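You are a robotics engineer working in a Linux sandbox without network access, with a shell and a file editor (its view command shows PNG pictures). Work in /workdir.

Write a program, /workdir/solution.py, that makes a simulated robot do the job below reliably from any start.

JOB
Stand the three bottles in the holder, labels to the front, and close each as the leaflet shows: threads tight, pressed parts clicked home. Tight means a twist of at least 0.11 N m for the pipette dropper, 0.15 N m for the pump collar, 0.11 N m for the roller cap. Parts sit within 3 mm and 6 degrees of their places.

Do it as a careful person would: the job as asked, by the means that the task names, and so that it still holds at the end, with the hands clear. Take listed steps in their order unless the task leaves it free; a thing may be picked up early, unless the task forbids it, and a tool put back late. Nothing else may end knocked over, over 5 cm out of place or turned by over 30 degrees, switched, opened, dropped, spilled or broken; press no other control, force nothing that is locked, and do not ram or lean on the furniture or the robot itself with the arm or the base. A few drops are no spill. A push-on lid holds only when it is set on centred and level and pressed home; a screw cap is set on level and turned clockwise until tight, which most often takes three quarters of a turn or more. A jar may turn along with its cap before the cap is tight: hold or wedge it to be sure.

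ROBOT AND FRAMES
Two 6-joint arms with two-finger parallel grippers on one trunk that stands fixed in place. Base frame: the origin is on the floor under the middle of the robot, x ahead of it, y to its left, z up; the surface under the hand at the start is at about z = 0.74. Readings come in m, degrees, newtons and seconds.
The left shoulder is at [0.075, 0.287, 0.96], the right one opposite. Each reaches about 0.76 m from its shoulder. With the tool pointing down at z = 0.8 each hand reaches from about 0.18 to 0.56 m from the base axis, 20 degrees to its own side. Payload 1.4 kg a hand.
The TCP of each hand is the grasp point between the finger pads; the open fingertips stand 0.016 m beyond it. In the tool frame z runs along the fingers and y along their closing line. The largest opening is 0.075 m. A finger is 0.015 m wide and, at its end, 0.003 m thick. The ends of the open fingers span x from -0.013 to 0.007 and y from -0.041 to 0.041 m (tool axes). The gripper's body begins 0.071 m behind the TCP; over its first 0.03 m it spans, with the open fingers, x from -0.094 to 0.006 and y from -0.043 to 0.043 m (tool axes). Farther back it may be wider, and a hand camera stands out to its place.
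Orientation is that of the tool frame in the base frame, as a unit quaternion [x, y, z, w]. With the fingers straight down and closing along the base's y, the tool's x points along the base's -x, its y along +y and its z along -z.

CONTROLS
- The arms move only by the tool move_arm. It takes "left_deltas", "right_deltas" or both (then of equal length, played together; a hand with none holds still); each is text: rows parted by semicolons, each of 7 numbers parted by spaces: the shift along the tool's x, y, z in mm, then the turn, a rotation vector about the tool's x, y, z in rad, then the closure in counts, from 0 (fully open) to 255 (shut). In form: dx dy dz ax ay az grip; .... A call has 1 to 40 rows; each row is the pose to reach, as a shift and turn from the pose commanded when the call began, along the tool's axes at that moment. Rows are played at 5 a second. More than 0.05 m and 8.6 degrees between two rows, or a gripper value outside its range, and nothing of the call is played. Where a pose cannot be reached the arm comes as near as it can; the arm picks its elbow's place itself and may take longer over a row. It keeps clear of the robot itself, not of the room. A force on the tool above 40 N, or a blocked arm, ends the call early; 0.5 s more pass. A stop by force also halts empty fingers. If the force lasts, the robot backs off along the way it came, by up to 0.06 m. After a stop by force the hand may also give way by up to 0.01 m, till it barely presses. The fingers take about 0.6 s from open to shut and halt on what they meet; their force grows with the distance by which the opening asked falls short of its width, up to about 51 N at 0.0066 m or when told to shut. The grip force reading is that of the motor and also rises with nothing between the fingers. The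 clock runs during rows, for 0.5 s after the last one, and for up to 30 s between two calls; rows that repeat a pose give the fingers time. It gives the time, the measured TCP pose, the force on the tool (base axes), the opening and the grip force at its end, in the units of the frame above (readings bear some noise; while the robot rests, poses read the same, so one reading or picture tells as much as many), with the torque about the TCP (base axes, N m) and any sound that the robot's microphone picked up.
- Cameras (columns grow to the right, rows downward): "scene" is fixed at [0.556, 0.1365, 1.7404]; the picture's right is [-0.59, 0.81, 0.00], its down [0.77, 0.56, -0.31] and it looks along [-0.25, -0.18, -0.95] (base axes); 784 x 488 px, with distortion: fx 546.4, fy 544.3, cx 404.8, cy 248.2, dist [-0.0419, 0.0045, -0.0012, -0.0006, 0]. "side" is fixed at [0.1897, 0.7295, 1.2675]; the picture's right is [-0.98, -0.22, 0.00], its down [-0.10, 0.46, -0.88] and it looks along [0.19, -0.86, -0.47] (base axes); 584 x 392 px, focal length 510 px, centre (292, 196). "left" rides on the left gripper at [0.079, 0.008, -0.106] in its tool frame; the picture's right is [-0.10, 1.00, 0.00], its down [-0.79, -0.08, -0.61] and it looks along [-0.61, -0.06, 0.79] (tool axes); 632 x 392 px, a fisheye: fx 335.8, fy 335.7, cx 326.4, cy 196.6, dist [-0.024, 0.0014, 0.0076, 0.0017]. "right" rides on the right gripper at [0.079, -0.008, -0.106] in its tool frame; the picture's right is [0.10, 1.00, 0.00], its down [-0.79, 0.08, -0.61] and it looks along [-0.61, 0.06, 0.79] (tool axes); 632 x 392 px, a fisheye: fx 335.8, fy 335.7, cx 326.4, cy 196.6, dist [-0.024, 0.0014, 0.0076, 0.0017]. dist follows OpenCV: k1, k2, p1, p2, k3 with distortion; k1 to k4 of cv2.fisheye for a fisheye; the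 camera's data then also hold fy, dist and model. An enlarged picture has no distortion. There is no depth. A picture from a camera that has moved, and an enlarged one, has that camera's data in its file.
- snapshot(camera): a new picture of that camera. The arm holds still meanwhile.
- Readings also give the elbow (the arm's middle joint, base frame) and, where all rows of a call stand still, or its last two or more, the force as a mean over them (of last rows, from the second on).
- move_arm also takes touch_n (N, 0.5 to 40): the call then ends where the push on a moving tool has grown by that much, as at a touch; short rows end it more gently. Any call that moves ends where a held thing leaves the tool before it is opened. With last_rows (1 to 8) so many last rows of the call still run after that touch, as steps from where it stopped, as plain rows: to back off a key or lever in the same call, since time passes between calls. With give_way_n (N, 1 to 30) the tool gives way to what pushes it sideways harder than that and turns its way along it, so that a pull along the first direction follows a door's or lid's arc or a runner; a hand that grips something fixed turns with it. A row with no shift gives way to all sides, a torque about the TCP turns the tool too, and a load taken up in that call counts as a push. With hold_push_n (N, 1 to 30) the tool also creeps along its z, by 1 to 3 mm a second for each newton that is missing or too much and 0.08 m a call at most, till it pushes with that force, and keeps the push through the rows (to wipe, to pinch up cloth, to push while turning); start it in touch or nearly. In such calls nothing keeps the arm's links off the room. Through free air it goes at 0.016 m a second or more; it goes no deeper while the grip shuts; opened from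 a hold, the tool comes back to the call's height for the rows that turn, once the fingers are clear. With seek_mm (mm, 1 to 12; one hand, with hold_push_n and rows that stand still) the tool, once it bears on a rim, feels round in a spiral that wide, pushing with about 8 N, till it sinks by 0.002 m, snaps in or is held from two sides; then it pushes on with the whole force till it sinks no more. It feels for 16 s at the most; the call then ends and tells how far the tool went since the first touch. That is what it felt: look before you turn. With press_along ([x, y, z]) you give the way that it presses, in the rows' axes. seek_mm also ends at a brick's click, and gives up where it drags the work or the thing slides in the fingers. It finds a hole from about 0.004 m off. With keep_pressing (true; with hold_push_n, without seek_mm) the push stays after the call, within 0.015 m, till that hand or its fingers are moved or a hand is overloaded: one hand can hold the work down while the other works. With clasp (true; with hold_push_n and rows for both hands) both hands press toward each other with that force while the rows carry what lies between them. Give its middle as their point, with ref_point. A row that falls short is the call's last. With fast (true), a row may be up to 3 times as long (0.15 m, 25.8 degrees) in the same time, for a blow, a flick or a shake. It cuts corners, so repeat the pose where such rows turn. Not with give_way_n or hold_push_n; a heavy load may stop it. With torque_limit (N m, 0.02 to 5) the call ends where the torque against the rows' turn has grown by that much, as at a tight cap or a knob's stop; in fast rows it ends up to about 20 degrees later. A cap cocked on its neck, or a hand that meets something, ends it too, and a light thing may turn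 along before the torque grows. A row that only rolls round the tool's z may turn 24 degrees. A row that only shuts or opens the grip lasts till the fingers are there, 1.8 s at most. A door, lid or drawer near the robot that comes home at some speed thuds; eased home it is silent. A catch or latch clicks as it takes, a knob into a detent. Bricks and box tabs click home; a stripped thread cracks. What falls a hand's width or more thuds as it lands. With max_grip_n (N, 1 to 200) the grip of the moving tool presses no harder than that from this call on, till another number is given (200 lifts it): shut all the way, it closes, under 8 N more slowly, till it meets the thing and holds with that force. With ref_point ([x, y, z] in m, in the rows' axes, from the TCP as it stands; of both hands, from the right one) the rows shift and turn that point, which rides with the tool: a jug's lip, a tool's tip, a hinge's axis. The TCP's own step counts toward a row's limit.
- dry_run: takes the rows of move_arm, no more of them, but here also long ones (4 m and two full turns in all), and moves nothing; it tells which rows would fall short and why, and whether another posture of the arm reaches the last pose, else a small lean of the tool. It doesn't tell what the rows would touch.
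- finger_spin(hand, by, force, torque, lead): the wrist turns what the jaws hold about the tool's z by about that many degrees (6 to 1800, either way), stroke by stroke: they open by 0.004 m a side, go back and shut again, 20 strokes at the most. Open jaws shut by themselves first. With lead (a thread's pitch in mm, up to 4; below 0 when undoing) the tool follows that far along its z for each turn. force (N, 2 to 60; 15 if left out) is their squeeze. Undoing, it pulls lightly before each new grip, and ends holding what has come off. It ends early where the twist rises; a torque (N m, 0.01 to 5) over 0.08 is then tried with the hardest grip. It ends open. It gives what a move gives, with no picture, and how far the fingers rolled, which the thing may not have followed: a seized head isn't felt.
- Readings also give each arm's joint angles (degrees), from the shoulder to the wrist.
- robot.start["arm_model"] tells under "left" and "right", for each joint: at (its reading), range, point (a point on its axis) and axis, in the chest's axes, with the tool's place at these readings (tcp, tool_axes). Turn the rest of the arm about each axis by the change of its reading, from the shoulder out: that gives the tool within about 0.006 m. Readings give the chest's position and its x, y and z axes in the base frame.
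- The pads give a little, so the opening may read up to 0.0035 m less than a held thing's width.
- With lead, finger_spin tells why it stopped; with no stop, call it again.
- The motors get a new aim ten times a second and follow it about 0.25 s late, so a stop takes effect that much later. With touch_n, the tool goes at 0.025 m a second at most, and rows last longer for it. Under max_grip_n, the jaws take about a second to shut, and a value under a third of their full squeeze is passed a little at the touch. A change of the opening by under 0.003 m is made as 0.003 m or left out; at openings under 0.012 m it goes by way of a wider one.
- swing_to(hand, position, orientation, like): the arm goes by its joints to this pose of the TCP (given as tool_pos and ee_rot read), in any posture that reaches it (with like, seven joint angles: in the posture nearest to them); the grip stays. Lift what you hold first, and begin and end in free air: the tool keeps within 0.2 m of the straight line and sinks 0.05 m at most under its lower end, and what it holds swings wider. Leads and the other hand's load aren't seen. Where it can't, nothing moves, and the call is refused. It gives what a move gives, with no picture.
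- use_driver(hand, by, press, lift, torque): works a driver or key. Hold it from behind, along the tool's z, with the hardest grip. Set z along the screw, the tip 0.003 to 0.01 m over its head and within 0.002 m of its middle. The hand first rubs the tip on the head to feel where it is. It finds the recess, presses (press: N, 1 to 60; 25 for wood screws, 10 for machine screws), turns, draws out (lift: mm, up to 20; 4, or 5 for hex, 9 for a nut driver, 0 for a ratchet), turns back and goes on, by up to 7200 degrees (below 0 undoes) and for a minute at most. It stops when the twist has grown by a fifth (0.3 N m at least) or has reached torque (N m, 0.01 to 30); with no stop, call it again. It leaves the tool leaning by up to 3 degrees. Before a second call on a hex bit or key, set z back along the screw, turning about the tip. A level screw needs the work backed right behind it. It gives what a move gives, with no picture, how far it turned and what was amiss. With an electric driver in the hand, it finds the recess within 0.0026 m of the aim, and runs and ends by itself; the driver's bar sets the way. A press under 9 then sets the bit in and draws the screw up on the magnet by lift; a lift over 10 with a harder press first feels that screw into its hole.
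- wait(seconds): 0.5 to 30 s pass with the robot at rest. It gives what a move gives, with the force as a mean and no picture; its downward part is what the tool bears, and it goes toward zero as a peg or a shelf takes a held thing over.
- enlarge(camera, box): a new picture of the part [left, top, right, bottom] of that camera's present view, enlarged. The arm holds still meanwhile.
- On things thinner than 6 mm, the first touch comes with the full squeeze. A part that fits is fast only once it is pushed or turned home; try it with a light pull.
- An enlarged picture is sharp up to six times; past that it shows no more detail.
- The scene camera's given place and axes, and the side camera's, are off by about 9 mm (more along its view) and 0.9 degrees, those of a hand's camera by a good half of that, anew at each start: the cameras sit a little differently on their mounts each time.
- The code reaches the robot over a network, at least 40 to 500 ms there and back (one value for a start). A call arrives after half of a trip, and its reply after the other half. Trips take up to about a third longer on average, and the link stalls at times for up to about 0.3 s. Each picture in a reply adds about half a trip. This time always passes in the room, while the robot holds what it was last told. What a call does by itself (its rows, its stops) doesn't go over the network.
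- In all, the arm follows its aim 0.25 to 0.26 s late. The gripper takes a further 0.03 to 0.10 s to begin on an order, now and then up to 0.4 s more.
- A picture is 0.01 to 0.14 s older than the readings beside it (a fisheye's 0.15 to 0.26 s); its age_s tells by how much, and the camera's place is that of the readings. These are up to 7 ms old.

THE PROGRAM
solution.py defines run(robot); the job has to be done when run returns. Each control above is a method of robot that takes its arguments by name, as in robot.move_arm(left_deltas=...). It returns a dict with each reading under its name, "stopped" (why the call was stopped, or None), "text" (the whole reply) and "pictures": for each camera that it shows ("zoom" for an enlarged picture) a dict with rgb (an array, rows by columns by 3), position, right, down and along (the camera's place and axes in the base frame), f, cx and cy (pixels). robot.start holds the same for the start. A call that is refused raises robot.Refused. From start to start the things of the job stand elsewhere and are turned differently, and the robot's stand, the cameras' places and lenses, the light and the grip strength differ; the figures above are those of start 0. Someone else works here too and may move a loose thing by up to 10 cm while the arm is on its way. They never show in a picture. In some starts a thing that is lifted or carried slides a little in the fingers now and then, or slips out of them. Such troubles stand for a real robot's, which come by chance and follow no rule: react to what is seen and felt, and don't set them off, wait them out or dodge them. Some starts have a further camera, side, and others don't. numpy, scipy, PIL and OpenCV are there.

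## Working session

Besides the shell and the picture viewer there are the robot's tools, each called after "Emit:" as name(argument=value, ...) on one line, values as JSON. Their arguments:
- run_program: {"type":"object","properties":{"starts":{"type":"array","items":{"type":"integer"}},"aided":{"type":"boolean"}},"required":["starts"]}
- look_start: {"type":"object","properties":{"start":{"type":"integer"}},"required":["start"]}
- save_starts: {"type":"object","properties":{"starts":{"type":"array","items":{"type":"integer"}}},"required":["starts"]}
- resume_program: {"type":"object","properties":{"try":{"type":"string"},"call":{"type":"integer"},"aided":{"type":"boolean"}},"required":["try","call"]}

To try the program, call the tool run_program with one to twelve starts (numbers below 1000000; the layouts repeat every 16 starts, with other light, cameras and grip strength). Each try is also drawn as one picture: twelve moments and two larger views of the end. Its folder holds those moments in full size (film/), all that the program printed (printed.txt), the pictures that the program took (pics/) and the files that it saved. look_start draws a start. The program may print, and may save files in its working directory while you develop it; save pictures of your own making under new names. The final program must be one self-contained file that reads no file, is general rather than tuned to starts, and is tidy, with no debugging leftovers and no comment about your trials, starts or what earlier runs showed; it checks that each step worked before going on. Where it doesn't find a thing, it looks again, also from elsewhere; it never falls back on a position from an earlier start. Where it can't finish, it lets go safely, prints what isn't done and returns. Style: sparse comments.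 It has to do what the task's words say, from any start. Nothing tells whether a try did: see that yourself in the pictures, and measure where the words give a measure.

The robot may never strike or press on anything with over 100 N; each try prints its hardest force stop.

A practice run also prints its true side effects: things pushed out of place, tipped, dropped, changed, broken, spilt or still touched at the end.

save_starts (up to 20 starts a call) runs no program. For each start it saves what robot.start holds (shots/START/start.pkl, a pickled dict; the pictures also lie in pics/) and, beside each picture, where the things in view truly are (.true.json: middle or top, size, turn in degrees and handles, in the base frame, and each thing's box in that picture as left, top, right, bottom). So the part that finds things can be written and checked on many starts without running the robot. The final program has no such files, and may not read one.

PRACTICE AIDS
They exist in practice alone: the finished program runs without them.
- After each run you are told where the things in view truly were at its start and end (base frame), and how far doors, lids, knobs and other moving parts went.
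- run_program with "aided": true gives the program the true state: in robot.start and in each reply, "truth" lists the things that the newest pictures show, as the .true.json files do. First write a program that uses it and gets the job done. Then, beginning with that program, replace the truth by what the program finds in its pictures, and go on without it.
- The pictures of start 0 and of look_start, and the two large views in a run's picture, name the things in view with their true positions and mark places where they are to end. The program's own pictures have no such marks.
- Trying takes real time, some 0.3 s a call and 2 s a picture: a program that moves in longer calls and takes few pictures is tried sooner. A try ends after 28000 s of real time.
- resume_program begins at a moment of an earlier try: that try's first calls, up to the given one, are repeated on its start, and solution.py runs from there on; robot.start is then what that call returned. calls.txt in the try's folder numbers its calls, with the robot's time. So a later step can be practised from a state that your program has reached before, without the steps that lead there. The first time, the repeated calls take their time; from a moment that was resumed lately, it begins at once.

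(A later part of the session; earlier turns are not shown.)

```bash
cd /workdir && cat src/i_find.py
```

```text
# ---------------------------------------------------------------- finding

# Colours as ranges of the logarithms of red over green, blue over green, and brightness over white.
PAINTS = {
    "light": ([-0.22, -0.3, -0.6], [0.22, 0.16, 2]),
    "grey": ([-0.2, -0.2, -1.25], [0.2, 0.2, 2]),
    "black": ([-0.3, -0.4, -9], [0.4, 0.3, -0.7]),
    "brown": ([0.35, -9, -9], [9, -0.17, -0.1]),
    "green": ([-9, -9, -9], [0.0, -0.22, 2]),
    "blue": ([-9, 0.45, -9], [0.1, 9, 2]),
    "sky": ([-9, 0.16, -9], [-0.14, 0.56, 2]),
    "gold": ([0.08, -9, -0.9], [0.42, -0.4, 2]),
}


def patch(x, y, z, half_x, half_y):
    return Box([x - half_x, y - half_y, z], [x + half_x, y + half_y, z]).skin()[::2]


def core(name, low=-99, high=99):
    P = SHAPES[name].skin() * [0.75, 0.75, 1]
    return P[(P[:, 2] >= low) & (P[:, 2] <= high)]


# The colours that tell each thing, with points that show them; the first one leads the search.
COLOURS = {
    "rack": [("sky", patch(0, 0, RACK_TOP, 22, 12))],
    "white tray": [("light", patch(0, 0, 0, 75, 100))],
    "holder": [(paint, patch(k * POCKET_PITCH, 0, 24.5, 4, 4)) for paint, k in (("green", 0), ("brown", -1), ("blue", 1))],
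    "brown bottle": [("brown", core("brown bottle", 55))],
    "green bottle": [("green", core("green bottle", 55))],
    "blue bottle": [("blue", core("blue bottle", 55))],
    "dropper": [("gold", core("dropper", 55, 69)), ("black", core("dropper", 78))],
    "cap": [("black", core("cap"))],
    "collar": [("grey", core("collar"))],
    "button": [("black", core("button"))],
    "ball": [("light", core("ball"))],
    "wiper": [("light", core("wiper"))],
    "pump": [("light", core("pump", 0))],
    "cover": [("grey", core("cover"))],
}
# Things that neither colour nor size tells from other things; they need a closer fit.
PLAIN = ("collar", "button", "ball", "wiper", "pump", "white tray", "grey tray")
TRAY_LOADS = {"white tray": (*BOTTLES, "cap", "cover"),
              "grey tray": ("rack", "dropper", "pump", "collar", "button", "ball", "wiper")}
# Places that the rack offers: its two holes, and its tray on either side.
ON_RACK = {
    "pump": [pose([x, 0, RACK_TOP]) for x in (-36, 36)],
    "dropper": [pose([x, 0, RACK_TOP - 53.2]) for x in (-36, 36)],
    "grey tray": [pose([0, y, 0]) for y in (-72, 72)],
}


def paint_map(view, paint):
    if paint not in view.maps:
        dullest = view.soft.min(2)
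        white = np.median(view.soft[dullest >= np.percentile(dullest, 80)], 0)
        x = np.log((view.soft + 4) / (white + 4))
        tones = np.dstack([x[..., 0] - x[..., 1], x[..., 2] - x[..., 1], x.max(2)])
        low, high = PAINTS[paint]
        view.maps[paint] = np.clip(0.5 + np.minimum(tones - low, high - tones).min(2) / 0.16, 0, 1).astype(np.float32)
    return view.maps[paint]


def paint_share(view, paint, points):
    uv = view.project(points)
    return float(view.sample(paint_map(view, paint), uv).mean())


def colour_fit(view, name, T):
    return np.prod([min(1.0, paint_share(view, paint, apply(T, P)) / 0.55) for paint, P in COLOURS[name]])


def rests(name, upright):
    """The poses in which a thing may rest on the level zero, at every turn that looks different."""
    solid = SHAPES[name]
    hull, radius = solid.hull(), bounds(solid)[1]
    if not upright:
        R = rot([0, {"wiper": 71, "pump": 82}.get(name, 90) * DEG, 0])
        lying = pose([0, 0, -(hull @ R[2]).min()], R)
        sweep, step = 2 * np.pi, min(20 * DEG, 4.5 / radius)
    else:
        lying = np.eye(4)
        sweep = 0.1 if isinstance(solid, Lathe) else np.pi / 2 if "bottle" in name else 2 * np.pi if name == "holder" else np.pi
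        step = min(15 * DEG, 7.0 / radius)
    return [pose(R=rot_z(a)) @ lying for a in np.linspace(0, sweep, int(np.ceil(sweep / step)), endpoint=False)]


def likely_places(view, camera, name, poses, level, most=4):
    """Slides the thing's outline over the parts of the picture that have its colour; the best poses in the room."""
    solid, (paint, points) = SHAPES[name], COLOURS[name][0]
    key, radius, hull = points.mean(0), bounds(solid)[1], solid.hull()
    height = apply(poses[0], key)[2]
    pixel = (camera[2, 3] - level - height) / view.f * 1.1
    shrink = int(np.clip(round(radius / 45 / pixel), 1, 4))
    view, pixel = view.reduced(shrink), pixel * shrink
    blur = max(3, int(np.ptp(points, axis=0)[:2].min() / pixel))
    fits = cv2.blur(paint_map(view, paint), (blur, blur)) > 0.35
    fits &= cv2.blur(view.edge_maps(1).max(0), (int(2 * radius / pixel),) * 2) > 0.2
    uv = np.argwhere(fits[::2, ::2])[:, ::-1] * 2
    places = view.on_level(camera, uv, level + height)
    near = np.linalg.norm(places - camera[:3, 3], axis=1) < 620
    tiles = (uv[near] // (110 if shrink < 3 else 55)) @ [1, 100]
    back, found = inv(camera), []
    for tile in np.unique(tiles):
        here = places[near][tiles == tile]
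        for rest in poses:
            T = shifted(rest, here.mean(0) - apply(rest, key))
            score = view.match(solid, back @ T, (here - here.mean(0)) @ back[:3, :3].T, 1, most=60, whole=True)
            T = shifted(T, here[score.argmax()] - here.mean(0))
            found.append((score.max() * colour_fit(view, name, back @ T), T))
    best = []
    for score, T in sorted(found, key=lambda pair: -pair[0]):
        apart = [np.abs(apply(T, hull) - apply(B, hull)).max() for B in best]
        if score > 0.2 and len(best) < most and min(apart, default=np.inf) > 4 + radius / 4:
            best.append(T)
    return best


def suppose(cell, arm, thing, T):
    """Takes the thing to be where a picture suggests; T rests on the middle level between table and tray."""
    centre, fixture = apply(T, thing.middle), thing.name in FIXTURES
    level = FIXTURES.get(thing.name, TRAY_FLOOR if cell.in_tray(centre) else TABLE + 1)
    T = raised(T, level - FIXTURES.get(thing.name, TABLE + 2))
    if fixture or (stands(T) and cell.in_tray(centre, 12)):
        cov = doubt(60, 0.2, 0.15, 5) if fixture else doubt(60, 0.4, 1.5, 8)
    else:
        cov = doubt(60, 2, 2, 8) if stands(T) else doubt(60, 5, 9, 7)
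    thing.put(cell.belief.room, T, about(T, centre, cov))
    seen, H, _ = cell.belief.relative(arm.camera, thing)
    across = np.linalg.svd(apply(seen, thing.middle)[None])[2][1:]
    H = across @ seen[:3, :3] @ adjoint(pose(-thing.middle))[:3] @ H
    cell.belief.assume(H, np.zeros(2), [1 + thing.radius / 40] * 2)


def place_guess(cell, arm, thing, parent, T):
    if parent is None:
        suppose(cell, arm, thing, T)
    elif parent.name == "rack":
        thing.put(parent, T, doubt(1.2, 0.3, 1 * (thing.name not in FIXTURES), 0.3))
    else:
        thing.put(parent, T, doubt(0.7, 2.5, 1.5, 2))


def overlaps(cell, thing):
    P = apply(thing.pose(), thing.skin * [0.7, 0.7, 1])
    others = [t for t in cell.known() if t is not thing and t is not thing.parent]
    return any(t.solid.inside(apply(inv(t.pose()), P)).mean() > 0.15 for t in others if thing.parent is cell.belief.room)


def guess_score(cell, arm, view, thing, parent, T):
    """How well the picture bears a guess out: all round the outline, and over enough of it. 0.56 is enough."""
    place_guess(cell, arm, thing, parent, T)
    sighting = None if overlaps(cell, thing) else cell.sight(view, arm, thing)
    if not sighting or not sighting.support:
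        return 0.0
    fit, plain = sighting.fit, thing.name in PLAIN and parent is not cell.things["rack"]
    plain |= thing.name != "dropper" and not stands(T)
    whole = len(view.visible_edges(thing.solid, fit.T, [(parent.solid, fit.T @ inv(T))] if parent else (), 4.0, True)[0])
    score = min(fit.support, fit.weakest + (0.2 if plain else 0.3)) * min(1.0, fit.count / max(whole, 1) / 0.65)
    return score + 0.1 * (not plain)


def guesses_for(cell, arm, view, thing, upright):
    name, camera, guesses = thing.name, arm.camera.pose(), []
    rack, seat = cell.things["rack"], cell.seats.get(name)
    if upright and name in ON_RACK:
        guesses += [(rack, T) for T in ON_RACK[name] if rack.known]
    else:
        level = FIXTURES.get(name, TABLE + 2)
        guesses += [(None, T) for T in likely_places(view, camera, name, rests(name, upright), level)]
    if upright and thing.last_seen is not None and seat and seat.base.known:
        if colour_fit(view, name, inv(camera) @ seat.pose(seat.rest)) > 0.4:
            guesses.append((seat.base, seat.local @ pose([0, 0, seat.rest / 2])))
    return guesses


def search(cell, arm, view, things, upright, least):
    """Looks for things in a wide picture. A part counts as found once a close picture bears it out."""
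    guesses = [(guess_score(cell, arm, view, thing, *guess), thing.centre(), thing, *guess)
               for thing in things if not thing.known for guess in guesses_for(cell, arm, view, thing, upright)]
    guesses = sorted((g for g in guesses if g[0] > least - 0.15), key=lambda g: -g[0])
    if guesses: dbg(' guesses', upright, [(g[2].name, round(g[0], 2), np.round(g[1][:2]).tolist()) for g in guesses])  #D
    while guesses:
        _, centre, thing, *_ = guesses[0]
        rivals = [g[2:] for g in guesses if norm(g[1] - centre) < 14]
        close = view if thing.name in FIXTURES else arm.picture(centre, 1.15 * thing.span)
        scores = [guess_score(cell, arm, close, *rival) for rival in rivals]
        dbg(' rivals', [(g[0].name, round(s, 2)) for g, s in zip(rivals, scores)])  #D
        if max(scores) > least:
            thing, *guess = rivals[int(np.argmax(scores))]
            place_guess(cell, arm, thing, *guess)
            cell.sight(close, arm, thing).learn()
            thing.known = True
            if thing.name in BOTTLES:
                read_label(cell, arm, close, thing)
            dbg(' FOUND', thing.name, thing.centre(), thing.pose()[:3, 2], TRUTH(thing.name))  #D
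        guesses = [g for g in guesses if norm(g[1] - centre) >= 14 and not g[2].known]


def read_label(cell, arm, view, bottle):
    """Rules out the bottle's faces that show no print; once the label is placed, turns the bottle's axes to it."""
    area = np.array([[x, -17.6, z] for x in np.linspace(-10, 10, 21) for z in np.linspace(36, 52, 17)])
    seen, prints = inv(arm.camera.pose()) @ bottle.pose(), {}
    for face in sorted(bottle.faces):
        T = seen @ pose(R=rot_z(face * np.pi / 2))
        P = apply(T, area)
        shown = view.shows(view.project(P)) & ~view.hidden(P, cell.blockers(arm, bottle))
        pixels = T[:3, 1] @ unit(P.mean(0)) * view.f / norm(P.mean(0))
        if pixels > 0.6 and shown.mean() > 0.7:
            slope = view.sample(view.slope, view.project(P[shown])).mean() - 1.2 * view.grain
            prints[face] = slope * np.sqrt(pixels) / np.linalg.norm(view.sample(view.soft, view.project(P[shown])).mean(0))
    dbg('  label', bottle.name, {k: round(float(v), 3) for k, v in prints.items()})  #D
    bottle.faces -= {face for face, amount in prints.items() if amount < 0.007}
    if prints and max(prints.values()) > 0.022:
        bottle.faces = {max(prints, key=prints.get)}
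    if len(bottle.faces) == 1:
        bottle.rename_axes(rot_z(bottle.faces.pop() * np.pi / 2))
        bottle.faces = {0}
    bottle.faces = bottle.faces or {0, 1, 2, 3}


def lookout(cell, arm, target, turn=0.0, distance=380.0, slant=14 * DEG):
    """Takes the camera to a distance from the target, with the target slanted from the fingers' line."""
    options = []
    for lean in LEANS[5:10]:
        T = tool_pose([0, 0, 0], bearing(target - arm.chain.base) + turn, lean)
        T = shifted(T, target - apply(T, arm.mount[:3, 3] + distance * np.array([-np.sin(slant), 0, np.cos(slant)])))
        options.append((posture_cost(arm, cell.room(), T, arm.opening, 0) + (lean / (15 * DEG)) ** 2, T))
    cost, T = min(options, key=lambda option: option[0])
    if cost < 20:
        cell.make_way(arm)
        cell.travel(arm, arm.reach(T), WIDEST)
        cell.look_at_fingers(arm)
    return cost < 20


def in_plain_view(cell, arm, view, thing):
    P = apply(inv(arm.camera.pose()), thing.points()[::7])
    return (view.shows(view.project(P), 12) & ~view.hidden(P, cell.blockers(arm, thing))).mean() > 0.85


def look_over(cell, arm, place, turn, wanted, least=0.56):
    """Checks what is known about a place, and looks for the wanted things there."""
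    dbg('LOOK', arm.side, place, turn, [t.name for t in wanted if not t.known])  #D
    if not lookout(cell, arm, place, turn):
        return
    view = arm.picture(place, 380)
    for thing in cell.known():
        if thing.name in FIXTURES:
            cell.see(view, arm, thing)
        elif thing.loose() and norm(thing.centre() - place) < 140 and in_plain_view(cell, arm, view, thing):
            if not (cell.see(view, arm, thing, 0.4) or cell.look(arm, thing.centre(), 1.3 * thing.span, thing)[0]):
                thing.lose()
    wanted = [t for t in cell.things.values() if not t.known and (t in wanted or t.last_seen is not None)]
    parts = [t for t in wanted if t.name not in FIXTURES]
    fixtures = [t for t in wanted if t.name in FIXTURES]
    for thing in fixtures:
        search(cell, arm, view, [thing], True, least)
    search(cell, arm, view, [t for t in parts if t.name == "dropper"], False, least)
    search(cell, arm, view, parts, True, least)
    if sum(not t.known for t in parts) <= 3:
        search(cell, arm, view, [t for t in parts if t.name != "dropper"], False, least)
    if any(t.known for t in parts):
        search(cell, arm, view, fixtures, True, least)


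def table_places(near):
    places = [np.array([x, y, TABLE]) for x in (460, 300, 600) for y in range(-500, 501, 250)]
    return sorted(places, key=lambda place: norm(place - near))


def look_at_place(cell, place, turn, wanted, least=0.56):
    look_over(cell, cell.arms[int(place[1] < -20)], place, turn, wanted, least)


def survey(cell):
    """Each arm looks at the holder and then at the tray on its side."""
    for arm in cell.arms:
        cell.park(arm)
        cell.look_at_fingers(arm)
    for y in (-140, 0):
        if not cell.holder.known:
            look_at_place(cell, np.array([460, y, TABLE]), 0, [cell.holder])
    find(cell, cell.holder)
    for arm, (name, load) in list(zip(cell.arms, TRAY_LOADS.items()))[::-1]:
        tray, parts = cell.things[name], [cell.things[part] for part in load]
        look_over(cell, arm, cell.holder.place(), 0, [])
        place = cell.holder.place() + [-20, np.sign(arm.chain.base[1]) * 260, 0]
        for turn in (0, 0, 0.8, -0.8):
            look_over(cell, arm, place, turn, [tray, *parts])
            seen = [thing.place()[:2] for thing in parts if thing.known]
            if len(seen) == len(parts) and tray.known:
                break
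            if tray.known or seen:
                place = np.r_[tray.place()[:2] if tray.known else np.mean(seen, 0), TABLE]


def find(cell, thing):
    """Looks for a thing where it was last seen, from several sides, and then all over the table, less strictly."""
    homes = [t.place() for t in cell.trays() if thing.name in TRAY_LOADS[t.name]]
    near = thing.last_seen if thing.last_seen is not None else (homes + [np.array([460, 0, TABLE])])[0]
    views = [(near, turn, 0.56) for turn in (0, 0.9, -0.9)] + [(place, 0, 0.56) for place in table_places(near)[:5]]
    views += [(near, turn, 0.48) for turn in (0.45, -0.45)] + [(place, 0.4, 0.5) for place in table_places(near)]
    for place, turn, least in views:
        if thing.known:
            return
        look_at_place(cell, place, turn, [thing], least)
    if not thing.known:
        raise Lost("the %s is nowhere to be seen" % thing.name)


def find_label(cell, bottle):
    for turn in (0, 1.2, -1.2, 0.6, -0.6, 1.9, -1.9):
        for arm in cell.arms[::1 if bottle.place()[1] > -20 else -1]:
            if len(bottle.faces) > 1 and lookout(cell, arm, bottle.centre(), turn, 240, 32 * DEG):
                view = arm.picture(bottle.centre(), 1.2 * bottle.span)
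                if not cell.see(view, arm, bottle, 0.4):
                    bottle.lose()
                    raise Failed("the %s isn't where it was" % bottle.name)
                read_label(cell, arm, view, bottle)
                break
    if len(bottle.faces) > 1:
        raise Failed("the label of the %s can't be made out" % bottle.name)
```

```bash
cd /workdir && cat src/e_things.py src/h_cell.py
```

```text
# ---------------------------------------------------------------- the things

TRAY_FLOOR, TRAY_HALF = TABLE + 4, np.array([85.7, 111.0])
POCKET_FLOOR, HOLDER_TOP, POCKET_PITCH = 14.0, 36.0, 65.0
RACK_TOP = 64.0
FIXTURES = {"holder": TABLE, "rack": TRAY_FLOOR, "white tray": TRAY_FLOOR, "grey tray": TRAY_FLOOR}
SHOULDER, NECK_TOP = 62.93, 74.83
THREAD = 3.1 / (2 * np.pi)
TIP = 15.8


def bottle_shape(neck, bore):
    return Union(Box([-17.14, -17.14, 0], [17.14, 17.14, SHOULDER], 3.23),
                 Lathe((bore, SHOULDER - 1), (neck, SHOULDER - 1), (neck, NECK_TOP), (bore, NECK_TOP)))


def tray_shape():
    x, y = TRAY_HALF
    return Union(*[Box([6 - x, s * y, 6], [x - 6, s * y, 6]) for s in (-1, 1)],
                 *[Box([s * x, 6 - y, 6], [s * x, y - 6, 6]) for s in (-1, 1)])


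def dome(r, z):
    return [(r * np.cos(a), z + r * np.sin(a), SMOOTH) for a in (0.4, 0.62, 0.85, 1.1, 1.35)] + [(0, z + r)]


SMOOTH = "smooth"
SHAPES = {
    "holder": Union(Box([-99.45, -36.45, 9.95], [99.45, 32.45, HOLDER_TOP]),
                    hollows=[Box([x - 17.95, -17.95, POCKET_FLOOR - 1.1], [x + 17.95, 17.95, HOLDER_TOP])
                             for x in (-POCKET_PITCH, 0, POCKET_PITCH)]),
    "rack": Union(Box([-62, -17.9, 0], [62, 17.9, RACK_TOP])),
    "white tray": tray_shape(),
    "grey tray": tray_shape(),
    "brown bottle": bottle_shape(9.08, 6.05),
    "green bottle": bottle_shape(10.08, 6.86),
    "blue bottle": bottle_shape(8.07, 6.05),
    "wiper": Lathe((3.75, 0), (5.07, 0), (5.8, 1.02), (5.8, 8.5), (8.7, 8.5), (8.7, 13.57), (5.81, 13.57), (3.75, 11.52)),
    "dropper": Lathe((0, 0), (1.18, 0), (3.07, 10.26, SMOOTH), (3.07, 68.51), (10.81, 68.51), (10.81, 53.76), (12.93, 53.76),
                     (12.93, 71.19, SMOOTH), (12.13, 72), (7.07, 72), (7.88, 89.23, SMOOTH), (6.65, 97.31, SMOOTH),
                     (3.03, 100.34, SMOOTH), (0, 100.65)),
    "pump": Lathe((0, -59.3), (0.9, -59.1, SMOOTH), (1.75, -58, SMOOTH), (1.75, -26, SMOOTH), (5.3, -15, SMOOTH), (5.3, 0),
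                  (10, 0), (10, 2.6), (6.5, 2.6), (6.5, 12.05), (5.55, 13.05), (2.2, 13.05), (2.2, 20.6), (1.75, 21.1), (0, 21.1)),
    "collar": Lathe((11.23, 0), (13.37, 0), (13.37, 14.59), (7.32, 14.59), (7.32, 12.25), (11.23, 12.25)),
    "button": Lathe((0, 0), (7.25, 0), (7.25, 13.27), (6.24, 14.3), (0, 14.3)),
    "cover": Lathe((0, 0), (16.66, 0), (16.66, 46.96), (0, 46.96)),
    "ball": Lathe((0, 0), (5.11, 0), (5.84, 1.02), (5.84, 8.46), (7.66, 8.46), (7.66, 16.93), (6.13, 18.46), (4.72, 18.46),
                  *dome(4.82, 17.77)),
    "cap": Lathe((0, 0), (12.15, 0), (12.15, 29.92), (10.63, 31.44), (0, 31.44)),
}
BOTTLES = {"brown bottle": -POCKET_PITCH, "green bottle": 0.0, "blue bottle": POCKET_PITCH}
LABELLED = {name: Union(SHAPES[name], Box([-13.33, -17.3, 30.66], [13.33, -17.3, 58.7])) for name in BOTTLES}


def stands(T):
    return T[2, 2] > 0.7


def unrolled(T):
    """A lying pose, turned about its own axis until its y is level."""
    return pose(T[:3, 3], rot_z(bearing(T[:3, 2])) @ rot([0, np.arccos(T[2, 2]), 0]))


class Hold:
    """Where on its axis a part is held, from above or from the side; its width there, the squeeze, the play in the
    fingers' height, how much worse it is than the best hold, and in how many ways round it can be taken."""

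    def __init__(self, height, width, squeeze, play=1.5, side=False, cost=0.0, ways=36):
        self.height, self.width, self.squeeze, self.play = height, width, squeeze, play
        self.side, self.cost = side, cost
        self.spins = slice(0, None, 18 if side else 36 // ways)
        self.opening = width + 13

    def pad(self, T):
        return apply(T, [0, 0, self.height])

    def tool(self, T, spin, lean, bank=0.0):
        """From the side, the lean counts from square to the part's axis, and the bank is a roll about that axis."""
        heading = bearing(T[:3, 2 if self.side else 0]) + spin
        lean += self.side * np.cos(spin) * np.arcsin(np.clip(T[2, 2], -1, 1))
        tips = self.pad(T) - self.side * min(4, 0.2 * self.width) * UP
        tool = tool_pose(tips, heading, lean) @ pose([-np.clip(8 * lean, -3, 3), 0, -TIP])
        return turned(tool, bank * T[:3, 2], self.pad(T)) if bank else tool


HOLDS = {
    **{name: [Hold(48, 34, 35, 3.5, ways=4), Hold(68, neck, 35, 1.6, cost=6.0), Hold(52, 34, 35, 2.5, True)]
       for name, neck in (("brown bottle", 18), ("green bottle", 20), ("blue bottle", 16))},
    "wiper": [Hold(9.4, 17, 35, 0.8), Hold(12, 17, 30, 1.2, True)],
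    "dropper": [Hold(58, 25.4, 24, 2.0), Hold(62, 25.4, 30, 2.0, True), Hold(84, 15, 25, 1.5, True, 5.0)],
    "pump": [Hold(6.5, 13, 25), Hold(9, 13, 25, 1.2, True)],
    "collar": [Hold(4.5, 26, 26, 1.8), Hold(8, 26, 26, 2.0, True)],
    "button": [Hold(4, 14, 35), Hold(9, 14, 30, 1.2, True)],
    "cover": [Hold(26, 33, 30, 3.0), Hold(35, 33, 25, 2.5, True)],
    "ball": [Hold(10, 15, 35, 1.0), Hold(14, 15, 30, 1.2, True)],
    "cap": [Hold(14, 24, 24, 3.5), Hold(21, 24, 26, 2.0, True)],
}


class Thing(Frame):
    def __init__(self, belief, name):
        super().__init__(belief, belief.room, np.eye(4), np.zeros((6, 6)))
        self.name, self.setbacks = name, []
        self.forget_label()
        self.skin, self.hull = self.solid.skin(), self.solid.hull()
        self.size = Size(belief, {"holder": 0.002, "rack": 0.01}.get(name, 0.02 if "tray" in name else 0.005))
        self.middle, self.radius = bounds(self.solid)
        self.span = 2.1 * self.radius + 28
        self.known = self.fastened = self.home = self.missed = False
        self.last_seen = None

    def forget_label(self):
        self.faces = {0, 1, 2, 3} if self.name in BOTTLES else {0}

    @property
    def solid(self):
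        return LABELLED[self.name] if self.name in BOTTLES and len(self.faces) == 1 else SHAPES[self.name]

    def centre(self):
        return apply(self.pose(), self.middle)

    def top(self):
        return apply(self.pose(), self.hull)[:, 2].max()

    def bottom(self):
        return apply(self.pose(), self.hull)[:, 2].min()

    def points(self):
        return apply(self.pose(), self.skin)

    def holds(self):
        return [hold for hold in HOLDS[self.name] if hold.side != stands(self.pose())]

    def loose(self):
        return self.known and self.parent is self.belief.room and self.name not in FIXTURES

    def lose(self):
        self.known = self.fastened = self.home = False
        self.missed, self.last_seen = True, np.r_[self.centre()[:2], TABLE]
        self.forget_label()
        self.put(self.belief.room, self.pose(), np.zeros((6, 6)))


class Seat:
    """Where a part goes on its base. The heights count from the seated part: at which it rests unfastened, first
    meets the base, is surely caught by it and is clear of it. Lip is the height on the part of the edge that
    meets, and play is how far off it may come down."""

    def __init__(self, base, place, rest, entry, caught, clear, lip, play, keyed=False):
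        self.base, self.local, self.keyed = base, pose(place), keyed
        self.rest, self.entry, self.caught, self.clear, self.lip, self.play = rest, entry, caught, clear, lip, play

    def pose(self, rise=0.0, turn=0.0):
        return self.base.pose() @ self.local @ pose([0, 0, rise], rot_z(turn))

    def mouth(self):
        return apply(self.pose(self.entry), [0, 0, self.lip])

    def offset(self, part):
        """Where the part's lip is, seen from where it is to be."""
        return apply(inv(self.pose()) @ part.pose(), [0, 0, self.lip]) - [0, 0, self.lip]

    def has(self, part):
        turn, off = rotvec(inv(self.pose()) @ part.pose()), self.offset(part)
        upright = self.pose()[:3, 2] @ part.pose()[:3, 2] > np.cos(15 * DEG)
        return (part.parent is self.base and upright and norm(off[:2]) < 6 and off[2] < self.caught
                and not (self.keyed and abs(turn[2]) > 20 * DEG))

    def assume_height(self, part, height, sigma):
        T, H, _ = part.belief.relative(self.base, part)
        H = T[2:3, :3] @ adjoint(pose([0, 0, -self.lip]))[:3] @ H
        part.belief.assume(H, [height - self.offset(part)[2]], [sigma])


# The closures in the leaflet's order: the bottle, the seated part's height on it, then the seat's other measures.
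CLOSURES = {
    "wiper": ("brown bottle", 66.0, 1.0, 8.2, 4.5, 8.2, 0, 0.55),
    "dropper": ("brown bottle", 11.4, 5.5, 68, 64, 68, 0, 1.0),
    "pump": ("green bottle", 74.0, 0.0, 58, 54, 58, -58, 1.2),
    "collar": ("green bottle", 65.5, 5.5, 11, 9.6, 30, 6, 0.55),
    "button": ("green bottle", 89.0, 1.0, 6.2, 2.9, 6.2, 0, 0.55),
    "cover": ("green bottle", 62.3, 1.0, 17.5, 14.7, 41, 0, 0.6),
    "ball": ("blue bottle", 66.0, 1.0, 8.2, 4.5, 8.2, 0, 0.55),
    "cap": ("blue bottle", 62.7, 5.9, 20, 15, 25.5, 0, 0.6),
}
PRESSED = ("wiper", "button", "cover", "ball")
# The twist that the wrist has to read, in N m: what the job asks, and a margin for the joint's friction.
SCREWED = {"dropper": 0.11 + 0.07, "collar": 0.15 + 0.07, "cap": 0.11 + 0.07}
WRIST_FRICTION = 0.12


def seat_of(things, name):
    if name in BOTTLES:
        depth = HOLDER_TOP - POCKET_FLOOR
        return Seat(things["holder"], [BOTTLES[name], 0, POCKET_FLOOR], 0, depth, depth - 4, depth, 0, 0.6, keyed=True)
    bottle, height, *measures = CLOSURES[name]
    return Seat(things[bottle], [0, 0, height], *measures)
# ---------------------------------------------------------------- the cell

class Cell:
    """The robot and what is known of the things before it."""

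    def __init__(self, robot):
        self.robot = robot
        self.belief = Belief()
        self.arms = [Arm(self, side, robot.start) for side in ("left", "right")]
        self.things = {name: Thing(self.belief, name) for name in SHAPES}
        self.seats = {name: seat_of(self.things, name) for name in HOLDS}
        self.holder = self.things["holder"]
        self.clicked = False

    def call(self, name, **arguments):
        try:
            reply = getattr(self.robot, name)(**arguments)
        except self.robot.Refused as refusal:
            raise Failed("%s was refused: %s" % (name, refusal))
        if reply.get("clock") is not None:
            for arm in self.arms:
                arm.note(reply)
        heard = reply["text"].partition("heard")[2]
        self.clicked |= "snap" in heard or "click" in heard
        return reply

    def known(self):
        return [thing for thing in self.things.values() if thing.known]

    def trays(self):
        return [thing for thing in self.known() if "tray" in thing.name]

    def room(self, *without):
        return Room(self.things.values(), without)

    def in_tray(self, point, margin=0.0):
        return any((np.abs(apply(inv(t.pose()), point)[:2]) < TRAY_HALF - margin).all() for t in self.trays())

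    def spots(self, part, own):
        """Roomy places to put a part down at, in the trays and on the table between them, those near its seat first."""
        room, seat = self.room(*[part] * own), self.seats[part.name].pose()[:3, 3]
        others = cKDTree(room.points[:, :2])
        spots = [np.r_[part.centre()[:2], part.bottom()]] if own and part.loose() else []
        grids = [(apply(tray.pose(), [[x, y, 0] for x in range(-48, 49, 16) for y in range(-72, 73, 16)]), 42, 3)
                 for tray in self.trays()]
        table = np.array([[x, y, TABLE] for x in range(280, 660, 15) for y in range(-540, 541, 15)])
        table = [p for p in table[others.query(table[:, :2])[0] > 30] if room.within(p) > 20 and not self.in_tray(p)]
        for grid, ample, count in grids + [(np.array(table), 70, 5)] * bool(table):
            worth = np.minimum(others.query(grid[:, :2])[0], ample) - np.linalg.norm(grid - seat, axis=1) / 30
            for _ in range(count):
                spots += [grid[worth.argmax()]] * int(np.isfinite(worth.max()))
                worth[np.linalg.norm(grid - spots[-1], axis=1) < ample + 3] = -np.inf
        return spots

    # Seeing

    def blockers(self, arm, but=None):
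        back = inv(arm.camera.pose())
        things = [(t.solid, back @ t.pose()) for t in self.known() if t is not but]
        return things + [(Fingers(arm.width, 0.6), inv(arm.camera.local))]

    def sight(self, view, arm, thing, slips=()):
        return Sighting(view, arm.camera, thing, thing.solid, self.blockers(arm, thing), slips)

    def slip(self, arm, thing):
        """How a thing may have moved unseen."""
        if thing is arm.held:
            in_hand = np.diag(np.array([4, 0.3, 4, 2 * DEG, 9 * DEG, 2 * DEG]) ** 2)
            return about(thing.local, np.array([0, 0, TIP - 3]), in_hand) + doubt(0, 0, 0, 7)
        if thing.name in FIXTURES:
            return doubt(1, 0, 0, 0.5) if thing is self.holder else doubt(3, 0, 0, 1.5)
        if thing.loose():
            cov = doubt(4, 1.5, 5, 8)
        else:
            cov = doubt(0.4, 0, 0.4, 1) if thing.home else doubt(0.5, 2.5, 1.5, 1)
        return about(thing.pose(), thing.centre(), cov)

    def see(self, view, arm, thing, least=0.45):
        best = self.sight(view, arm, thing)
        slip = self.slip(arm, thing)
        if thing is arm.held:
            ways = [[(thing, slip)], [(thing, 4 * slip + about(thing.local, np.array([0, 0, TIP]), doubt(0.5, 0, 6, 0)))]]
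        else:
            ways = [[(thing, slip), (arm.joints, Joints.JOLT)]]
        for slips in ways:
            if best.support < least + 0.15 or best.surprise > 3.5:
                moved = self.sight(view, arm, thing, slips)
                if moved.support > best.support + (0.08 if best.surprise < 3.5 else -0.02):
                    best = moved
        if best.support >= least:
            best.learn()
        else: dbg('  NOT SEEN', thing.name, *getattr(best, 'note', ())[2:])  #D
        return best.support >= least

    def look(self, arm, point, span, *things):
        view = arm.picture(point, span)
        return [self.see(view, arm, thing) for thing in things]

    def look_at_fingers(self, arm):
        if not arm.knows_fingers:
            view = arm.picture(apply(arm.tool.pose(), [0, 0, -15]), 200)
            sighting = Sighting(view, arm.camera, arm.tool, Fingers(arm.width))
            arm.knows_fingers = sighting.support > 0.6
            if arm.knows_fingers:
                sighting.learn()

    # Going about

    def hand_points(self, arm, q):
        T = arm.tool_at(q)
        held = [apply(T @ arm.held.local, arm.held.hull)] if arm.held else []
        return np.vstack([hand_corners(T, arm.opening).reshape(-1, 3), *held])

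    def lifted(self, arm, q, level, straight=True):
        """The posture raised until all of the hand is above the level: straight up where the arm reaches."""
        rise = level - self.hand_points(arm, q)[:, 2].min()
        higher = arm.solve(raised(arm.tool_at(q), rise)) if straight and rise > 0 else None
        if higher is not None and arm.chain.room(higher) > 0:
            return higher
        for _ in range(60):
            if self.hand_points(arm, q)[:, 2].min() >= level:
                break
            q = q - DEG * SHOULDER_ONLY
        return q

    def off_leaflet(self, arm, q, room):
        gap = room.leaflet_gap(self.hand_points(arm, q))
        nearer = arm.solve(shifted(arm.tool_at(q), [gap, 0, 0])) if gap < 0 else None
        return q if nearer is None or arm.chain.room(nearer) < 0 else nearer

    def travel(self, arm, goal, opening=None):
        """Goes up, across above all things, and down to the goal."""
        room = self.room()
        level = max([t.top() for t in self.known() if t is not arm.held] + [TABLE + 87]) + 14
        start, end = self.lifted(arm, arm.q, level), self.lifted(arm, goal, level)
        across = [self.off_leaflet(arm, self.lifted(arm, q, level - 2, False), room) for q in arm.steps(start, end, 34)]
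        up, down = arm.steps(arm.q, start, 24), arm.steps(end, goal, 20)
        aims = arm.led(up + across + down + [goal])
        arm.play(aims, [arm.opening] * len(up) + [opening or arm.opening] * (len(aims) - len(up)))

    def park(self, arm):
        q = np.array([np.sign(arm.chain.base[1]) * 32, 0, 8, -98, 0, 0]) * DEG
        if np.abs(arm.q - q).max() > 4 * DEG:
            self.travel(arm, q)

    def make_way(self, arm):
        self.park(self.arms[arm is self.arms[0]])
```

```bash
cd /workdir && cat src/j_hands.py
```

```text
# ---------------------------------------------------------------- handling

def check(cell, arm, part, span=1.0, *others):
    """Looks at a part that has to be there."""
    if not cell.look(arm, part.centre(), span * part.span, *others, part)[-1]:
        if part is not arm.held:
            part.lose()
        raise Failed("the %s isn't where it should be" % part.name)


def close_in(cell, grasp, slack=2.3):
    """Brings the open fingers round the part."""
    arm, part, hold = grasp.arm, grasp.part, grasp.hold
    seen = True
    for attempt in range(14):
        pad, leeway = apply(inv(grasp.tool()), grasp.pad()), 1 + 0.07 * attempt
        miss = apply(inv(arm.tool.pose()), grasp.pad()) - pad
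        level = abs((apply(arm.tool.pose(), pad) - grasp.pad())[2]) < hold.play * leeway
        dbg(' close in', miss, (apply(arm.tool.pose(), pad) - grasp.pad())[2], 'seen' * bool(seen))  #D
        there = level and np.abs(miss[:2]).max() < slack * leeway
        if there and seen:
            return
        if not there:
            if norm(miss) > 8:
                arm.follow(arm.line(grasp.tool(), 10))
                if (arm.tool.place() - grasp.tool()[:3, 3])[2] > 9 + 3 * (attempt == 0):
                    raise Failed("the fingers come down on something beside the %s" % part.name)
            arm.settle(arm.nudged(pad, grasp.pad(), WRIST_AND_SHOULDER), WRIST if level else WRIST_AND_SHOULDER)
        seen = there or norm(miss) > 8
        if seen:
            check(cell, arm, part)
    raise Failed("the fingers don't get round the %s" % grasp.part.name)


def grip(grasp):
    arm, hold = grasp.arm, grasp.hold
    aim = arm.aim_for(arm.q)
    for _ in range(3):
        before, rows = arm.width, 2 + max(1, int((arm.width - hold.width) / 5))
        arm.play([aim] * rows, [0] * rows, max_grip_n=hold.squeeze)
        dbg(' gripped', arm.width, 'from', before, 'rows', rows, 'force', arm.squeeze)  #D
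        if arm.width < hold.width + 0.5 or arm.width > before - 1:
            break
    if abs(arm.width + 1 - hold.width) > 3.5:
        raise Failed("the fingers missed the %s" % grasp.part.name)


def let_go(arm, opening):
    arm.play([arm.aim_for(arm.q)] * 3, [arm.opening, opening, opening])


def roomy(room, T, opening):
    """The tool's pose, shifted level by as little as gives the hand some room."""
    poses = [shifted(T, [x, y, 0]) for x in range(-12, 13, 6) for y in range(-12, 13, 6)]
    return max(poses, key=lambda P: min(9, room.clearance(P, opening)[0]) - 0.1 * norm(P - T))


def reach_for(cell, grasp):
    """Takes the hand over the part, as wide open as there is room for, and goes down once it is in line."""
    arm, part, room = grasp.arm, grasp.part, cell.room(grasp.part)
    play, opening = max((min(room.clearance(grasp.tool(), grasp.hold.width + extra)[0] + 2, extra / 2),
                         grasp.hold.width + extra) for extra in (9, 13, 19, 25))

    def hover():
        return cell.lifted(arm, arm.reach(grasp.tool()), part.top() + 14)

    cell.make_way(arm)
    cell.travel(arm, arm.reach(roomy(room, arm.tool_at(hover()), opening)), opening)
    for attempt in range(5):
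        check(cell, arm, part, 1.5)
        goal = arm.tool_at(hover())[:3, 3]
        miss = norm((arm.tool.place() - goal)[:2])
        dbg(' hover', arm.tool.place() - goal, 'opening', opening, 'play', play)  #D
        if miss < max(1.5, play - 3) + attempt / 2:
            break
        if miss > 4:
            arm.follow(arm.steps(arm.q, hover(), 8))
        if play < 8 or miss <= 4:
            arm.settle(arm.nudged(np.zeros(3), goal, WRIST_AND_SHOULDER), WRIST)
    close_in(cell, grasp)


def take_hold(cell, grasp):
    arm, part, height = grasp.arm, grasp.part, grasp.hold.height + 3 * (not grasp.hold.side)
    part.setbacks.append(grasp)
    reach_for(cell, grasp)
    grip(grasp)
    part.setbacks.pop()
    part.attach(arm.tool)
    arm.grasp = grasp
    if grasp.hold.side:
        part.rename_axes(rot_z(bearing(np.cos(grasp.spin) * part.local[1, :3]) - np.pi / 2))
        part.forget_label()
    part.loosen(about(np.eye(4), [0, 0, height], doubt(1.0, 0.5, 2 + 1.5 * grasp.hold.side, 2)))
    _, H, _ = cell.belief.relative(arm.tool, part)
    across = (part.local[:3, :3] @ adjoint(pose([0, 0, -height]))[:3] @ H)[1:2]
    cell.belief.assume(across, -apply(part.local, [0, 0, height])[1:2], [0.3])


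def pick(cell, grasp):
    arm, part, lift = grasp.arm, grasp.part, lift_for(grasp.part)
    take_hold(cell, grasp)
    arm.follow(arm.line(raised(arm.tool.pose(), lift), 10))
    check(cell, arm, part)


def carry_to(cell, arm, T):
    """Takes the held part to a pose and tells whether it is seen there; it may slide on the way."""
    part = arm.held
    cell.travel(arm, arm.reach(T @ inv(part.local)))
    part.loosen(cell.slip(arm, part) / 60)
    return cell.look(arm, part.centre(), part.span, part)[0]


def landing(arm, seat):
    """Where the held part would meet its base if only the shoulder moved, seen from the mouth."""
    lip = apply(arm.held.local, [0, 0, seat.lip])
    way = apply(arm.tool_at(arm.nudged(lip, seat.mouth(), [1])) - arm.tool_at(arm.q), lip)
    return apply(arm.tool.pose(), lip) + way - seat.mouth()


def line_up(cell, arm, seat, turn, aim):
    """Holds the part over its seat so that the shoulder alone can swing it in, to a point beside the mouth's middle."""
    part, joints = arm.held, ALL_BUT_ENDS if arm.grasp.hold.side else WRIST
    gap = max(14, seat.clear - seat.entry + 8)
    per_mm = SHOULDER_ONLY / norm((part.place() - arm.chain.base)[:2])
    blind, square = 0, False
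    for attempt in range(6):
        if not square:
            arm.follow(arm.line(arm.tool_at(arm.reach(seat.pose(seat.entry, turn) @ inv(part.local)) - gap * per_mm), 8))
        lacking = seat.entry + gap - seat.offset(part)[2]
        if lacking > 7 and joints == WRIST:
            arm.follow(arm.steps(arm.q, arm.q - (lacking + 3) * per_mm, 5))
        q = arm.nudged(apply(part.local, [0, 0, seat.lip]), seat.mouth() + aim, sorted({1, *joints}))
        arm.settle(q - gap * per_mm, joints)
        blind = 0 if look_at_mouth(cell, arm, seat) else blind + 1
        dbg(' line up', landing(arm, seat)[:2], 'aim', aim[:2], 'gap', seat.offset(part)[2] - seat.entry, 'tilt', rotvec(inv(seat.pose(0, turn)) @ part.pose()) / DEG, TRUTH(part.name), TRUTH(seat.base.name))  #D
        if blind > 1 or (attempt and seat.offset(part)[2] < seat.entry - 2):
            raise Failed("the %s can't be lined up over its seat" % part.name)
        askew, leeway = rotvec(inv(seat.pose(0, turn)) @ part.pose()), 1 + 0.35 * attempt
        square = norm(askew[:2]) < 4.5 * DEG * leeway and abs(askew[2]) * seat.keyed < 1.4 * DEG * leeway
        if square and not blind and norm(landing(arm, seat) - aim) < seat.play * leeway:
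            break


def look_at_mouth(cell, arm, seat):
    part = arm.held
    below = [seat.base] + [thing for thing in cell.known() if thing.parent is seat.base and seat.base is not cell.holder]
    *bases, seen = cell.look(arm, (seat.mouth() + part.centre()) / 2, 1.3 * part.span, *below, part)
    return seen and any(bases)


def swing_in(arm, seat, depth):
    """Lowers the part by the shoulder while friction holds the other joints."""
    held = arm.aim_for(arm.q)
    lip = apply(arm.held.local, [0, 0, seat.lip])
    fall = arm.nudged(lip, seat.mouth() - depth * UP, [1])[1] - arm.q[1]
    ramp = np.linspace(LEAD[1], LEAD[1] + 0.2 * DEG + fall, 4 + int(abs(fall) / (0.8 * DEG)))
    arm.play([held + SHOULDER_ONLY * x for x in (*ramp, ramp[-1])])
    dbg(' swung in', seat.offset(arm.held), 'entry', seat.entry, arm.force, 'lag', (arm.aim - arm.q) / DEG)  #D


def rub(arm):
    """Rocks the wrist all ways while the part bears lightly on a bevel, so that it slides off it into the mouth."""
    middle = arm.aim_for(arm.q, 2) + SHOULDER_ONLY * LEAD[1]
    sizes = [3.0, 4.0, *np.linspace(4.5, 2, 9), 0, 0]
    arm.play([middle + size * FRICTION * [0, 0, 0, np.cos(2.6 * i), np.sin(2.6 * i), 0] for i, size in enumerate(sizes)],
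             fast=True)
    arm.joints.forget(1.0, np.array([0, 1, 1, 0, 0, 1]))


def likeliest_mouth(misses):
    """Where the mouth is, from where it is seen, given the places at which the part came down on the rim."""
    grid = np.array([[x, y, 0] for x in np.linspace(-3, 3, 31) for y in np.linspace(-3, 3, 31)])
    chance = np.exp(-0.5 * (grid ** 2).sum(1) / 0.9 ** 2)
    for miss in misses:
        chance *= 1 - 0.85 * np.exp(-0.5 * ((grid - miss)[:, :2] ** 2).sum(1) / 0.7 ** 2)
    return grid[chance.argmax()]


def choose_turn(cell, arm, seat, last=None):
    """The best turn of the held part about its axis at the seat, and the height at which it is let go."""
    turns = seat_turns(seat, arm.grasp.hold)
    costs, rises = seating_costs(arm, cell.room(arm.held), seat, arm.grasp.hold, arm.held.local, turns)
    if last:
        costs += 2 * np.abs(wrap(turns - last[0]))
    dbg(' turn', turns[costs.argmin()] / DEG, 'cost', costs.min(), 'rise', rises[costs.argmin()])  #D
    if not (last or np.isfinite(costs.min())):
        raise Failed("the %s can't go to its seat the way it is held" % arm.held.name)
    return (turns[costs.argmin()], rises[costs.argmin()]) if np.isfinite(costs.min()) else last


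def set_in(cell, arm, seat):
    """Gets the held part into its seat. Where it lands on the rim, that tells how far off it is."""
    part, way = arm.held, choose_turn(cell, arm, seat)
    if not carry_to(cell, arm, seat.pose(seat.clear + 22, way[0])):
        raise Failed("the %s isn't seen in the fingers" % part.name)
    if not cell.look(arm, seat.mouth(), 170, cell.holder, *[seat.base] * (seat.base is not cell.holder))[-1]:
        raise Failed("the %s isn't where it was" % seat.base.name)
    MARK('over ' + part.name)  #D
    cell.clicked, misses, swerve = False, [], np.zeros(3)
    for _ in range(8):
        turn, rise = way = choose_turn(cell, arm, seat, way)
        line_up(cell, arm, seat, turn, likeliest_mouth(misses) - swerve)
        expected = landing(arm, seat)
        swing_in(arm, seat, min(max(7, seat.entry - seat.caught + 4), seat.entry - rise + 1))
        if seat.offset(part)[2] > seat.caught - 1 and not cell.clicked:
            rub(arm)
            dbg(' rubbed', seat.offset(part))  #D
        look_at_mouth(cell, arm, seat)
        dbg(' seen', seat.offset(part), TRUTH(part.name), TRUTH(seat.base.name))  #D
        if cell.clicked or (seat.offset(part)[2] < seat.caught and norm(seat.offset(part)[:2]) < 7):
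            return sink(arm, seat, turn, max(rise, seat.rest))
        if seat.offset(part)[2] > seat.caught:
            seat.assume_height(part, seat.entry - 0.3, 0.6)
        landed = seat.pose()[:3, :3] @ (seat.offset(part) * [1, 1, 0])
        swerve += 0.5 * bool(misses) * (np.clip(landed - expected, -2, 2) - swerve)
        misses.append(landed)
        dbg(' resting', landed[:2], 'expected', expected[:2], 'size %.2f%%' % (100 * part.size.share))  #D
    raise Failed("the %s doesn't go in" % part.name)


def sink(arm, seat, turn, rise):
    """Lowers the part along the seat's axis, a stretch at a time, until it is near a height."""
    part = arm.held
    while seat.offset(part)[2] > rise + 12:
        before = seat.offset(part)[2]
        arm.follow(arm.line(seat.pose(max(rise + 3, before - 20), turn) @ inv(part.local), 5))
        if seat.offset(part)[2] > before - 5:
            rub(arm)
        dbg(' sink', seat.offset(part), arm.force)  #D
        if seat.offset(part)[2] > before - 3:
            raise Failed("the %s sticks on its way in" % part.name)
    bear_down(arm, seat.offset(part)[2] - rise, 3.5 * (rise <= seat.rest), 2)
    if rise <= seat.rest and seat.offset(part)[2] > rise + 2.5:
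        rub(arm)
    dbg(' down', seat.offset(part), arm.force, TRUTH(part.name), TRUTH(seat.base.name))  #D


def bear_down(arm, way, force, rows):
    """Goes straight down by some way and then pushes."""
    path = arm.line(raised(arm.tool.pose(), -max(way, 0.1)), 5)
    goal = path[-1]
    aims = arm.led(path) if way > 4 or not force else []
    arm.play(aims + [arm.aim_for(goal, force)] * rows)
    return goal


def press(cell, arm, seat):
    """Gives the held part short pushes, each firmer than the last, until there is a click."""
    goal = bear_down(arm, seat.offset(arm.held)[2], 8, 2)
    with suppress(Failed):
        for force in (18, 25, 31, 37, 42, 47, 51):
            if cell.clicked:
                break
            arm.play([arm.aim_for(goal, f) for f in (14, force, force, 12, 6)], fast=True)
            dbg(' press', force, arm.force, arm.tool.place() - arm.tool_at(goal)[:3, 3], cell.clicked)  #D
        arm.play([arm.aim_for(goal)] * 2)
    arm.held.fastened = cell.clicked
    if seat.offset(arm.held)[2] > seat.entry:
        raise Failed("the %s came out again" % arm.held.name)


def release(cell, arm, parent):
    grasp, part = arm.grasp, arm.held
    part.attach(parent)
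    arm.grasp = None
    let_go(arm, grasp.hold.opening)
    return part


def withdraw(cell, arm, part):
    arm.follow(arm.steps(arm.q, cell.lifted(arm, arm.q, part.top() + 10), 10))
    if in_sight(arm, part):
        check(cell, arm, part, 1.3, *[part.parent] * isinstance(part.parent, Thing))
    dbg(' left', part.name, part.local[:3, 3], rotvec(part.local) / DEG, TRUTH(part.name))  #D


def in_sight(arm, part):
    x, y, z = apply(inv(arm.camera.pose()), part.centre())
    return abs(y) < 0.62 * z and abs(x) < 1.2 * z


def leave_in(cell, arm, seat):
    side = arm.grasp.hold.side
    part = release(cell, arm, seat.base)
    if side:
        part.put(seat.base, seat.local @ pose([0, 0, seat.rest], rot_z(bearing(part.local[:3, 0]))), doubt(0.7, 2.5, 1.5, 2))
    part.loosen(doubt(0.5, 1.0, 1.0, 1.0))
    withdraw(cell, arm, part)


def put_down(cell, arm, T, anyhow=False):
    """Puts the held part down at a pose on a tray or the table."""
    part = arm.held
    carry_to(cell, arm, raised(T, 25))
    floor = TRAY_FLOOR if cell.in_tray(T[:3, 3]) else TABLE
    T = raised(T, floor - apply(T, part.hull)[:, 2].min())
    arm.follow(arm.line(raised(T, 6) @ inv(part.local), 8))
    bear_down(arm, part.place()[2] - T[2, 3] + 1, 3, 3)
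    dbg(' put down', part.bottom() - floor, arm.force, TRUTH(part.name))  #D
    if part.bottom() > floor + 9 and not anyhow:
        raise Failed("something keeps the %s from going down" % part.name)
    release(cell, arm, cell.belief.room)
    if stands(T):
        part.local = pose([*part.place()[:2], part.bottom()], rot_z(bearing(part.local[:3, 0])))
    part.loosen(cell.slip(arm, part) / 4)
    withdraw(cell, arm, part)


def turn_by(arm, part, angle):
    """Turns the gripped closure clockwise along its thread with a light push, and reads the twist that this takes."""
    start, axis = arm.tool.pose(), part.place()
    angles = np.linspace(0, angle, int(abs(angle) / (13 * DEG)) + 2)[1:]
    path = [arm.reach(raised(turned(start, -a * UP, axis), -a * THREAD)) for a in angles]
    aims = arm.led(path, 3)
    arm.play(aims + aims[-1:], fast=True)
    dbg('  turn %.0f' % (rotvec(arm.tool.pose() @ inv(start))[2] / DEG), 'dz %.1f' % (arm.tool.place()[2] - start[2, 3]), arm.force, arm.torque, arm.width, TRUTH(part.name))  #D
    return arm.torque[2]


def stroke(arm, part, sweep, far, twists):
    """Turns the closure until it is well past tight or the sweep is used up, in small steps once the twist rises."""
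    done, tight = 0.0, SCREWED[part.name]
    while done < sweep - DEG and not part.fastened:
        rising = len(twists) > 1 and twists[-1] - min(twists) > 0.09
        angle = 8 * DEG if rising else min(sweep - done, sweep if far else sweep / (int(sweep / (55 * DEG)) + 1))
        twists.append(turn_by(arm, part, angle))
        done += angle
        excess = np.array(twists[-8:]) - min(twists) - tight
        part.fastened = excess[-1] > 0.1 or (excess > 0).sum() >= 4
    return done


def screw(cell, part, seat):
    """Screws a closure down stroke by stroke. The grip is so light that it slips before the thread can strip."""
    grasp, sweep = plan_strokes(cell, part, np.pi)
    arm, twists, bias = grasp.arm, [WRIST_FRICTION], np.zeros(6)
    reach_for(cell, grasp)
    for _ in range(int(7 * np.pi / sweep)):
        grip(grasp)
        done = stroke(arm, part, sweep, seat.offset(part)[2] > 1.3 + sweep * THREAD, twists)
        let_go(arm, grasp.hold.opening)
        part.local = raised(part.local, -min(done * THREAD, max(0, seat.offset(part)[2])))
        part.loosen(doubt(0.3, 0.7, 0.7, 0))
        if part.fastened:
            break
        path = [arm.reach(grasp.tool(-a)) for a in np.linspace(done, 0, int(done / (20 * DEG)) + 2)[1:]]
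        arm.play([aim + bias for aim in arm.led(path + path[-1:] * 2)], fast=True)
        bias -= 0.7 * (arm.q - path[-1])
        check(cell, arm, part, 1.3, part.parent)
        dbg(' height', seat.offset(part), TRUTH(part.name))  #D
        close_in(cell, grasp, 4.0)
    withdraw(cell, arm, part)
```

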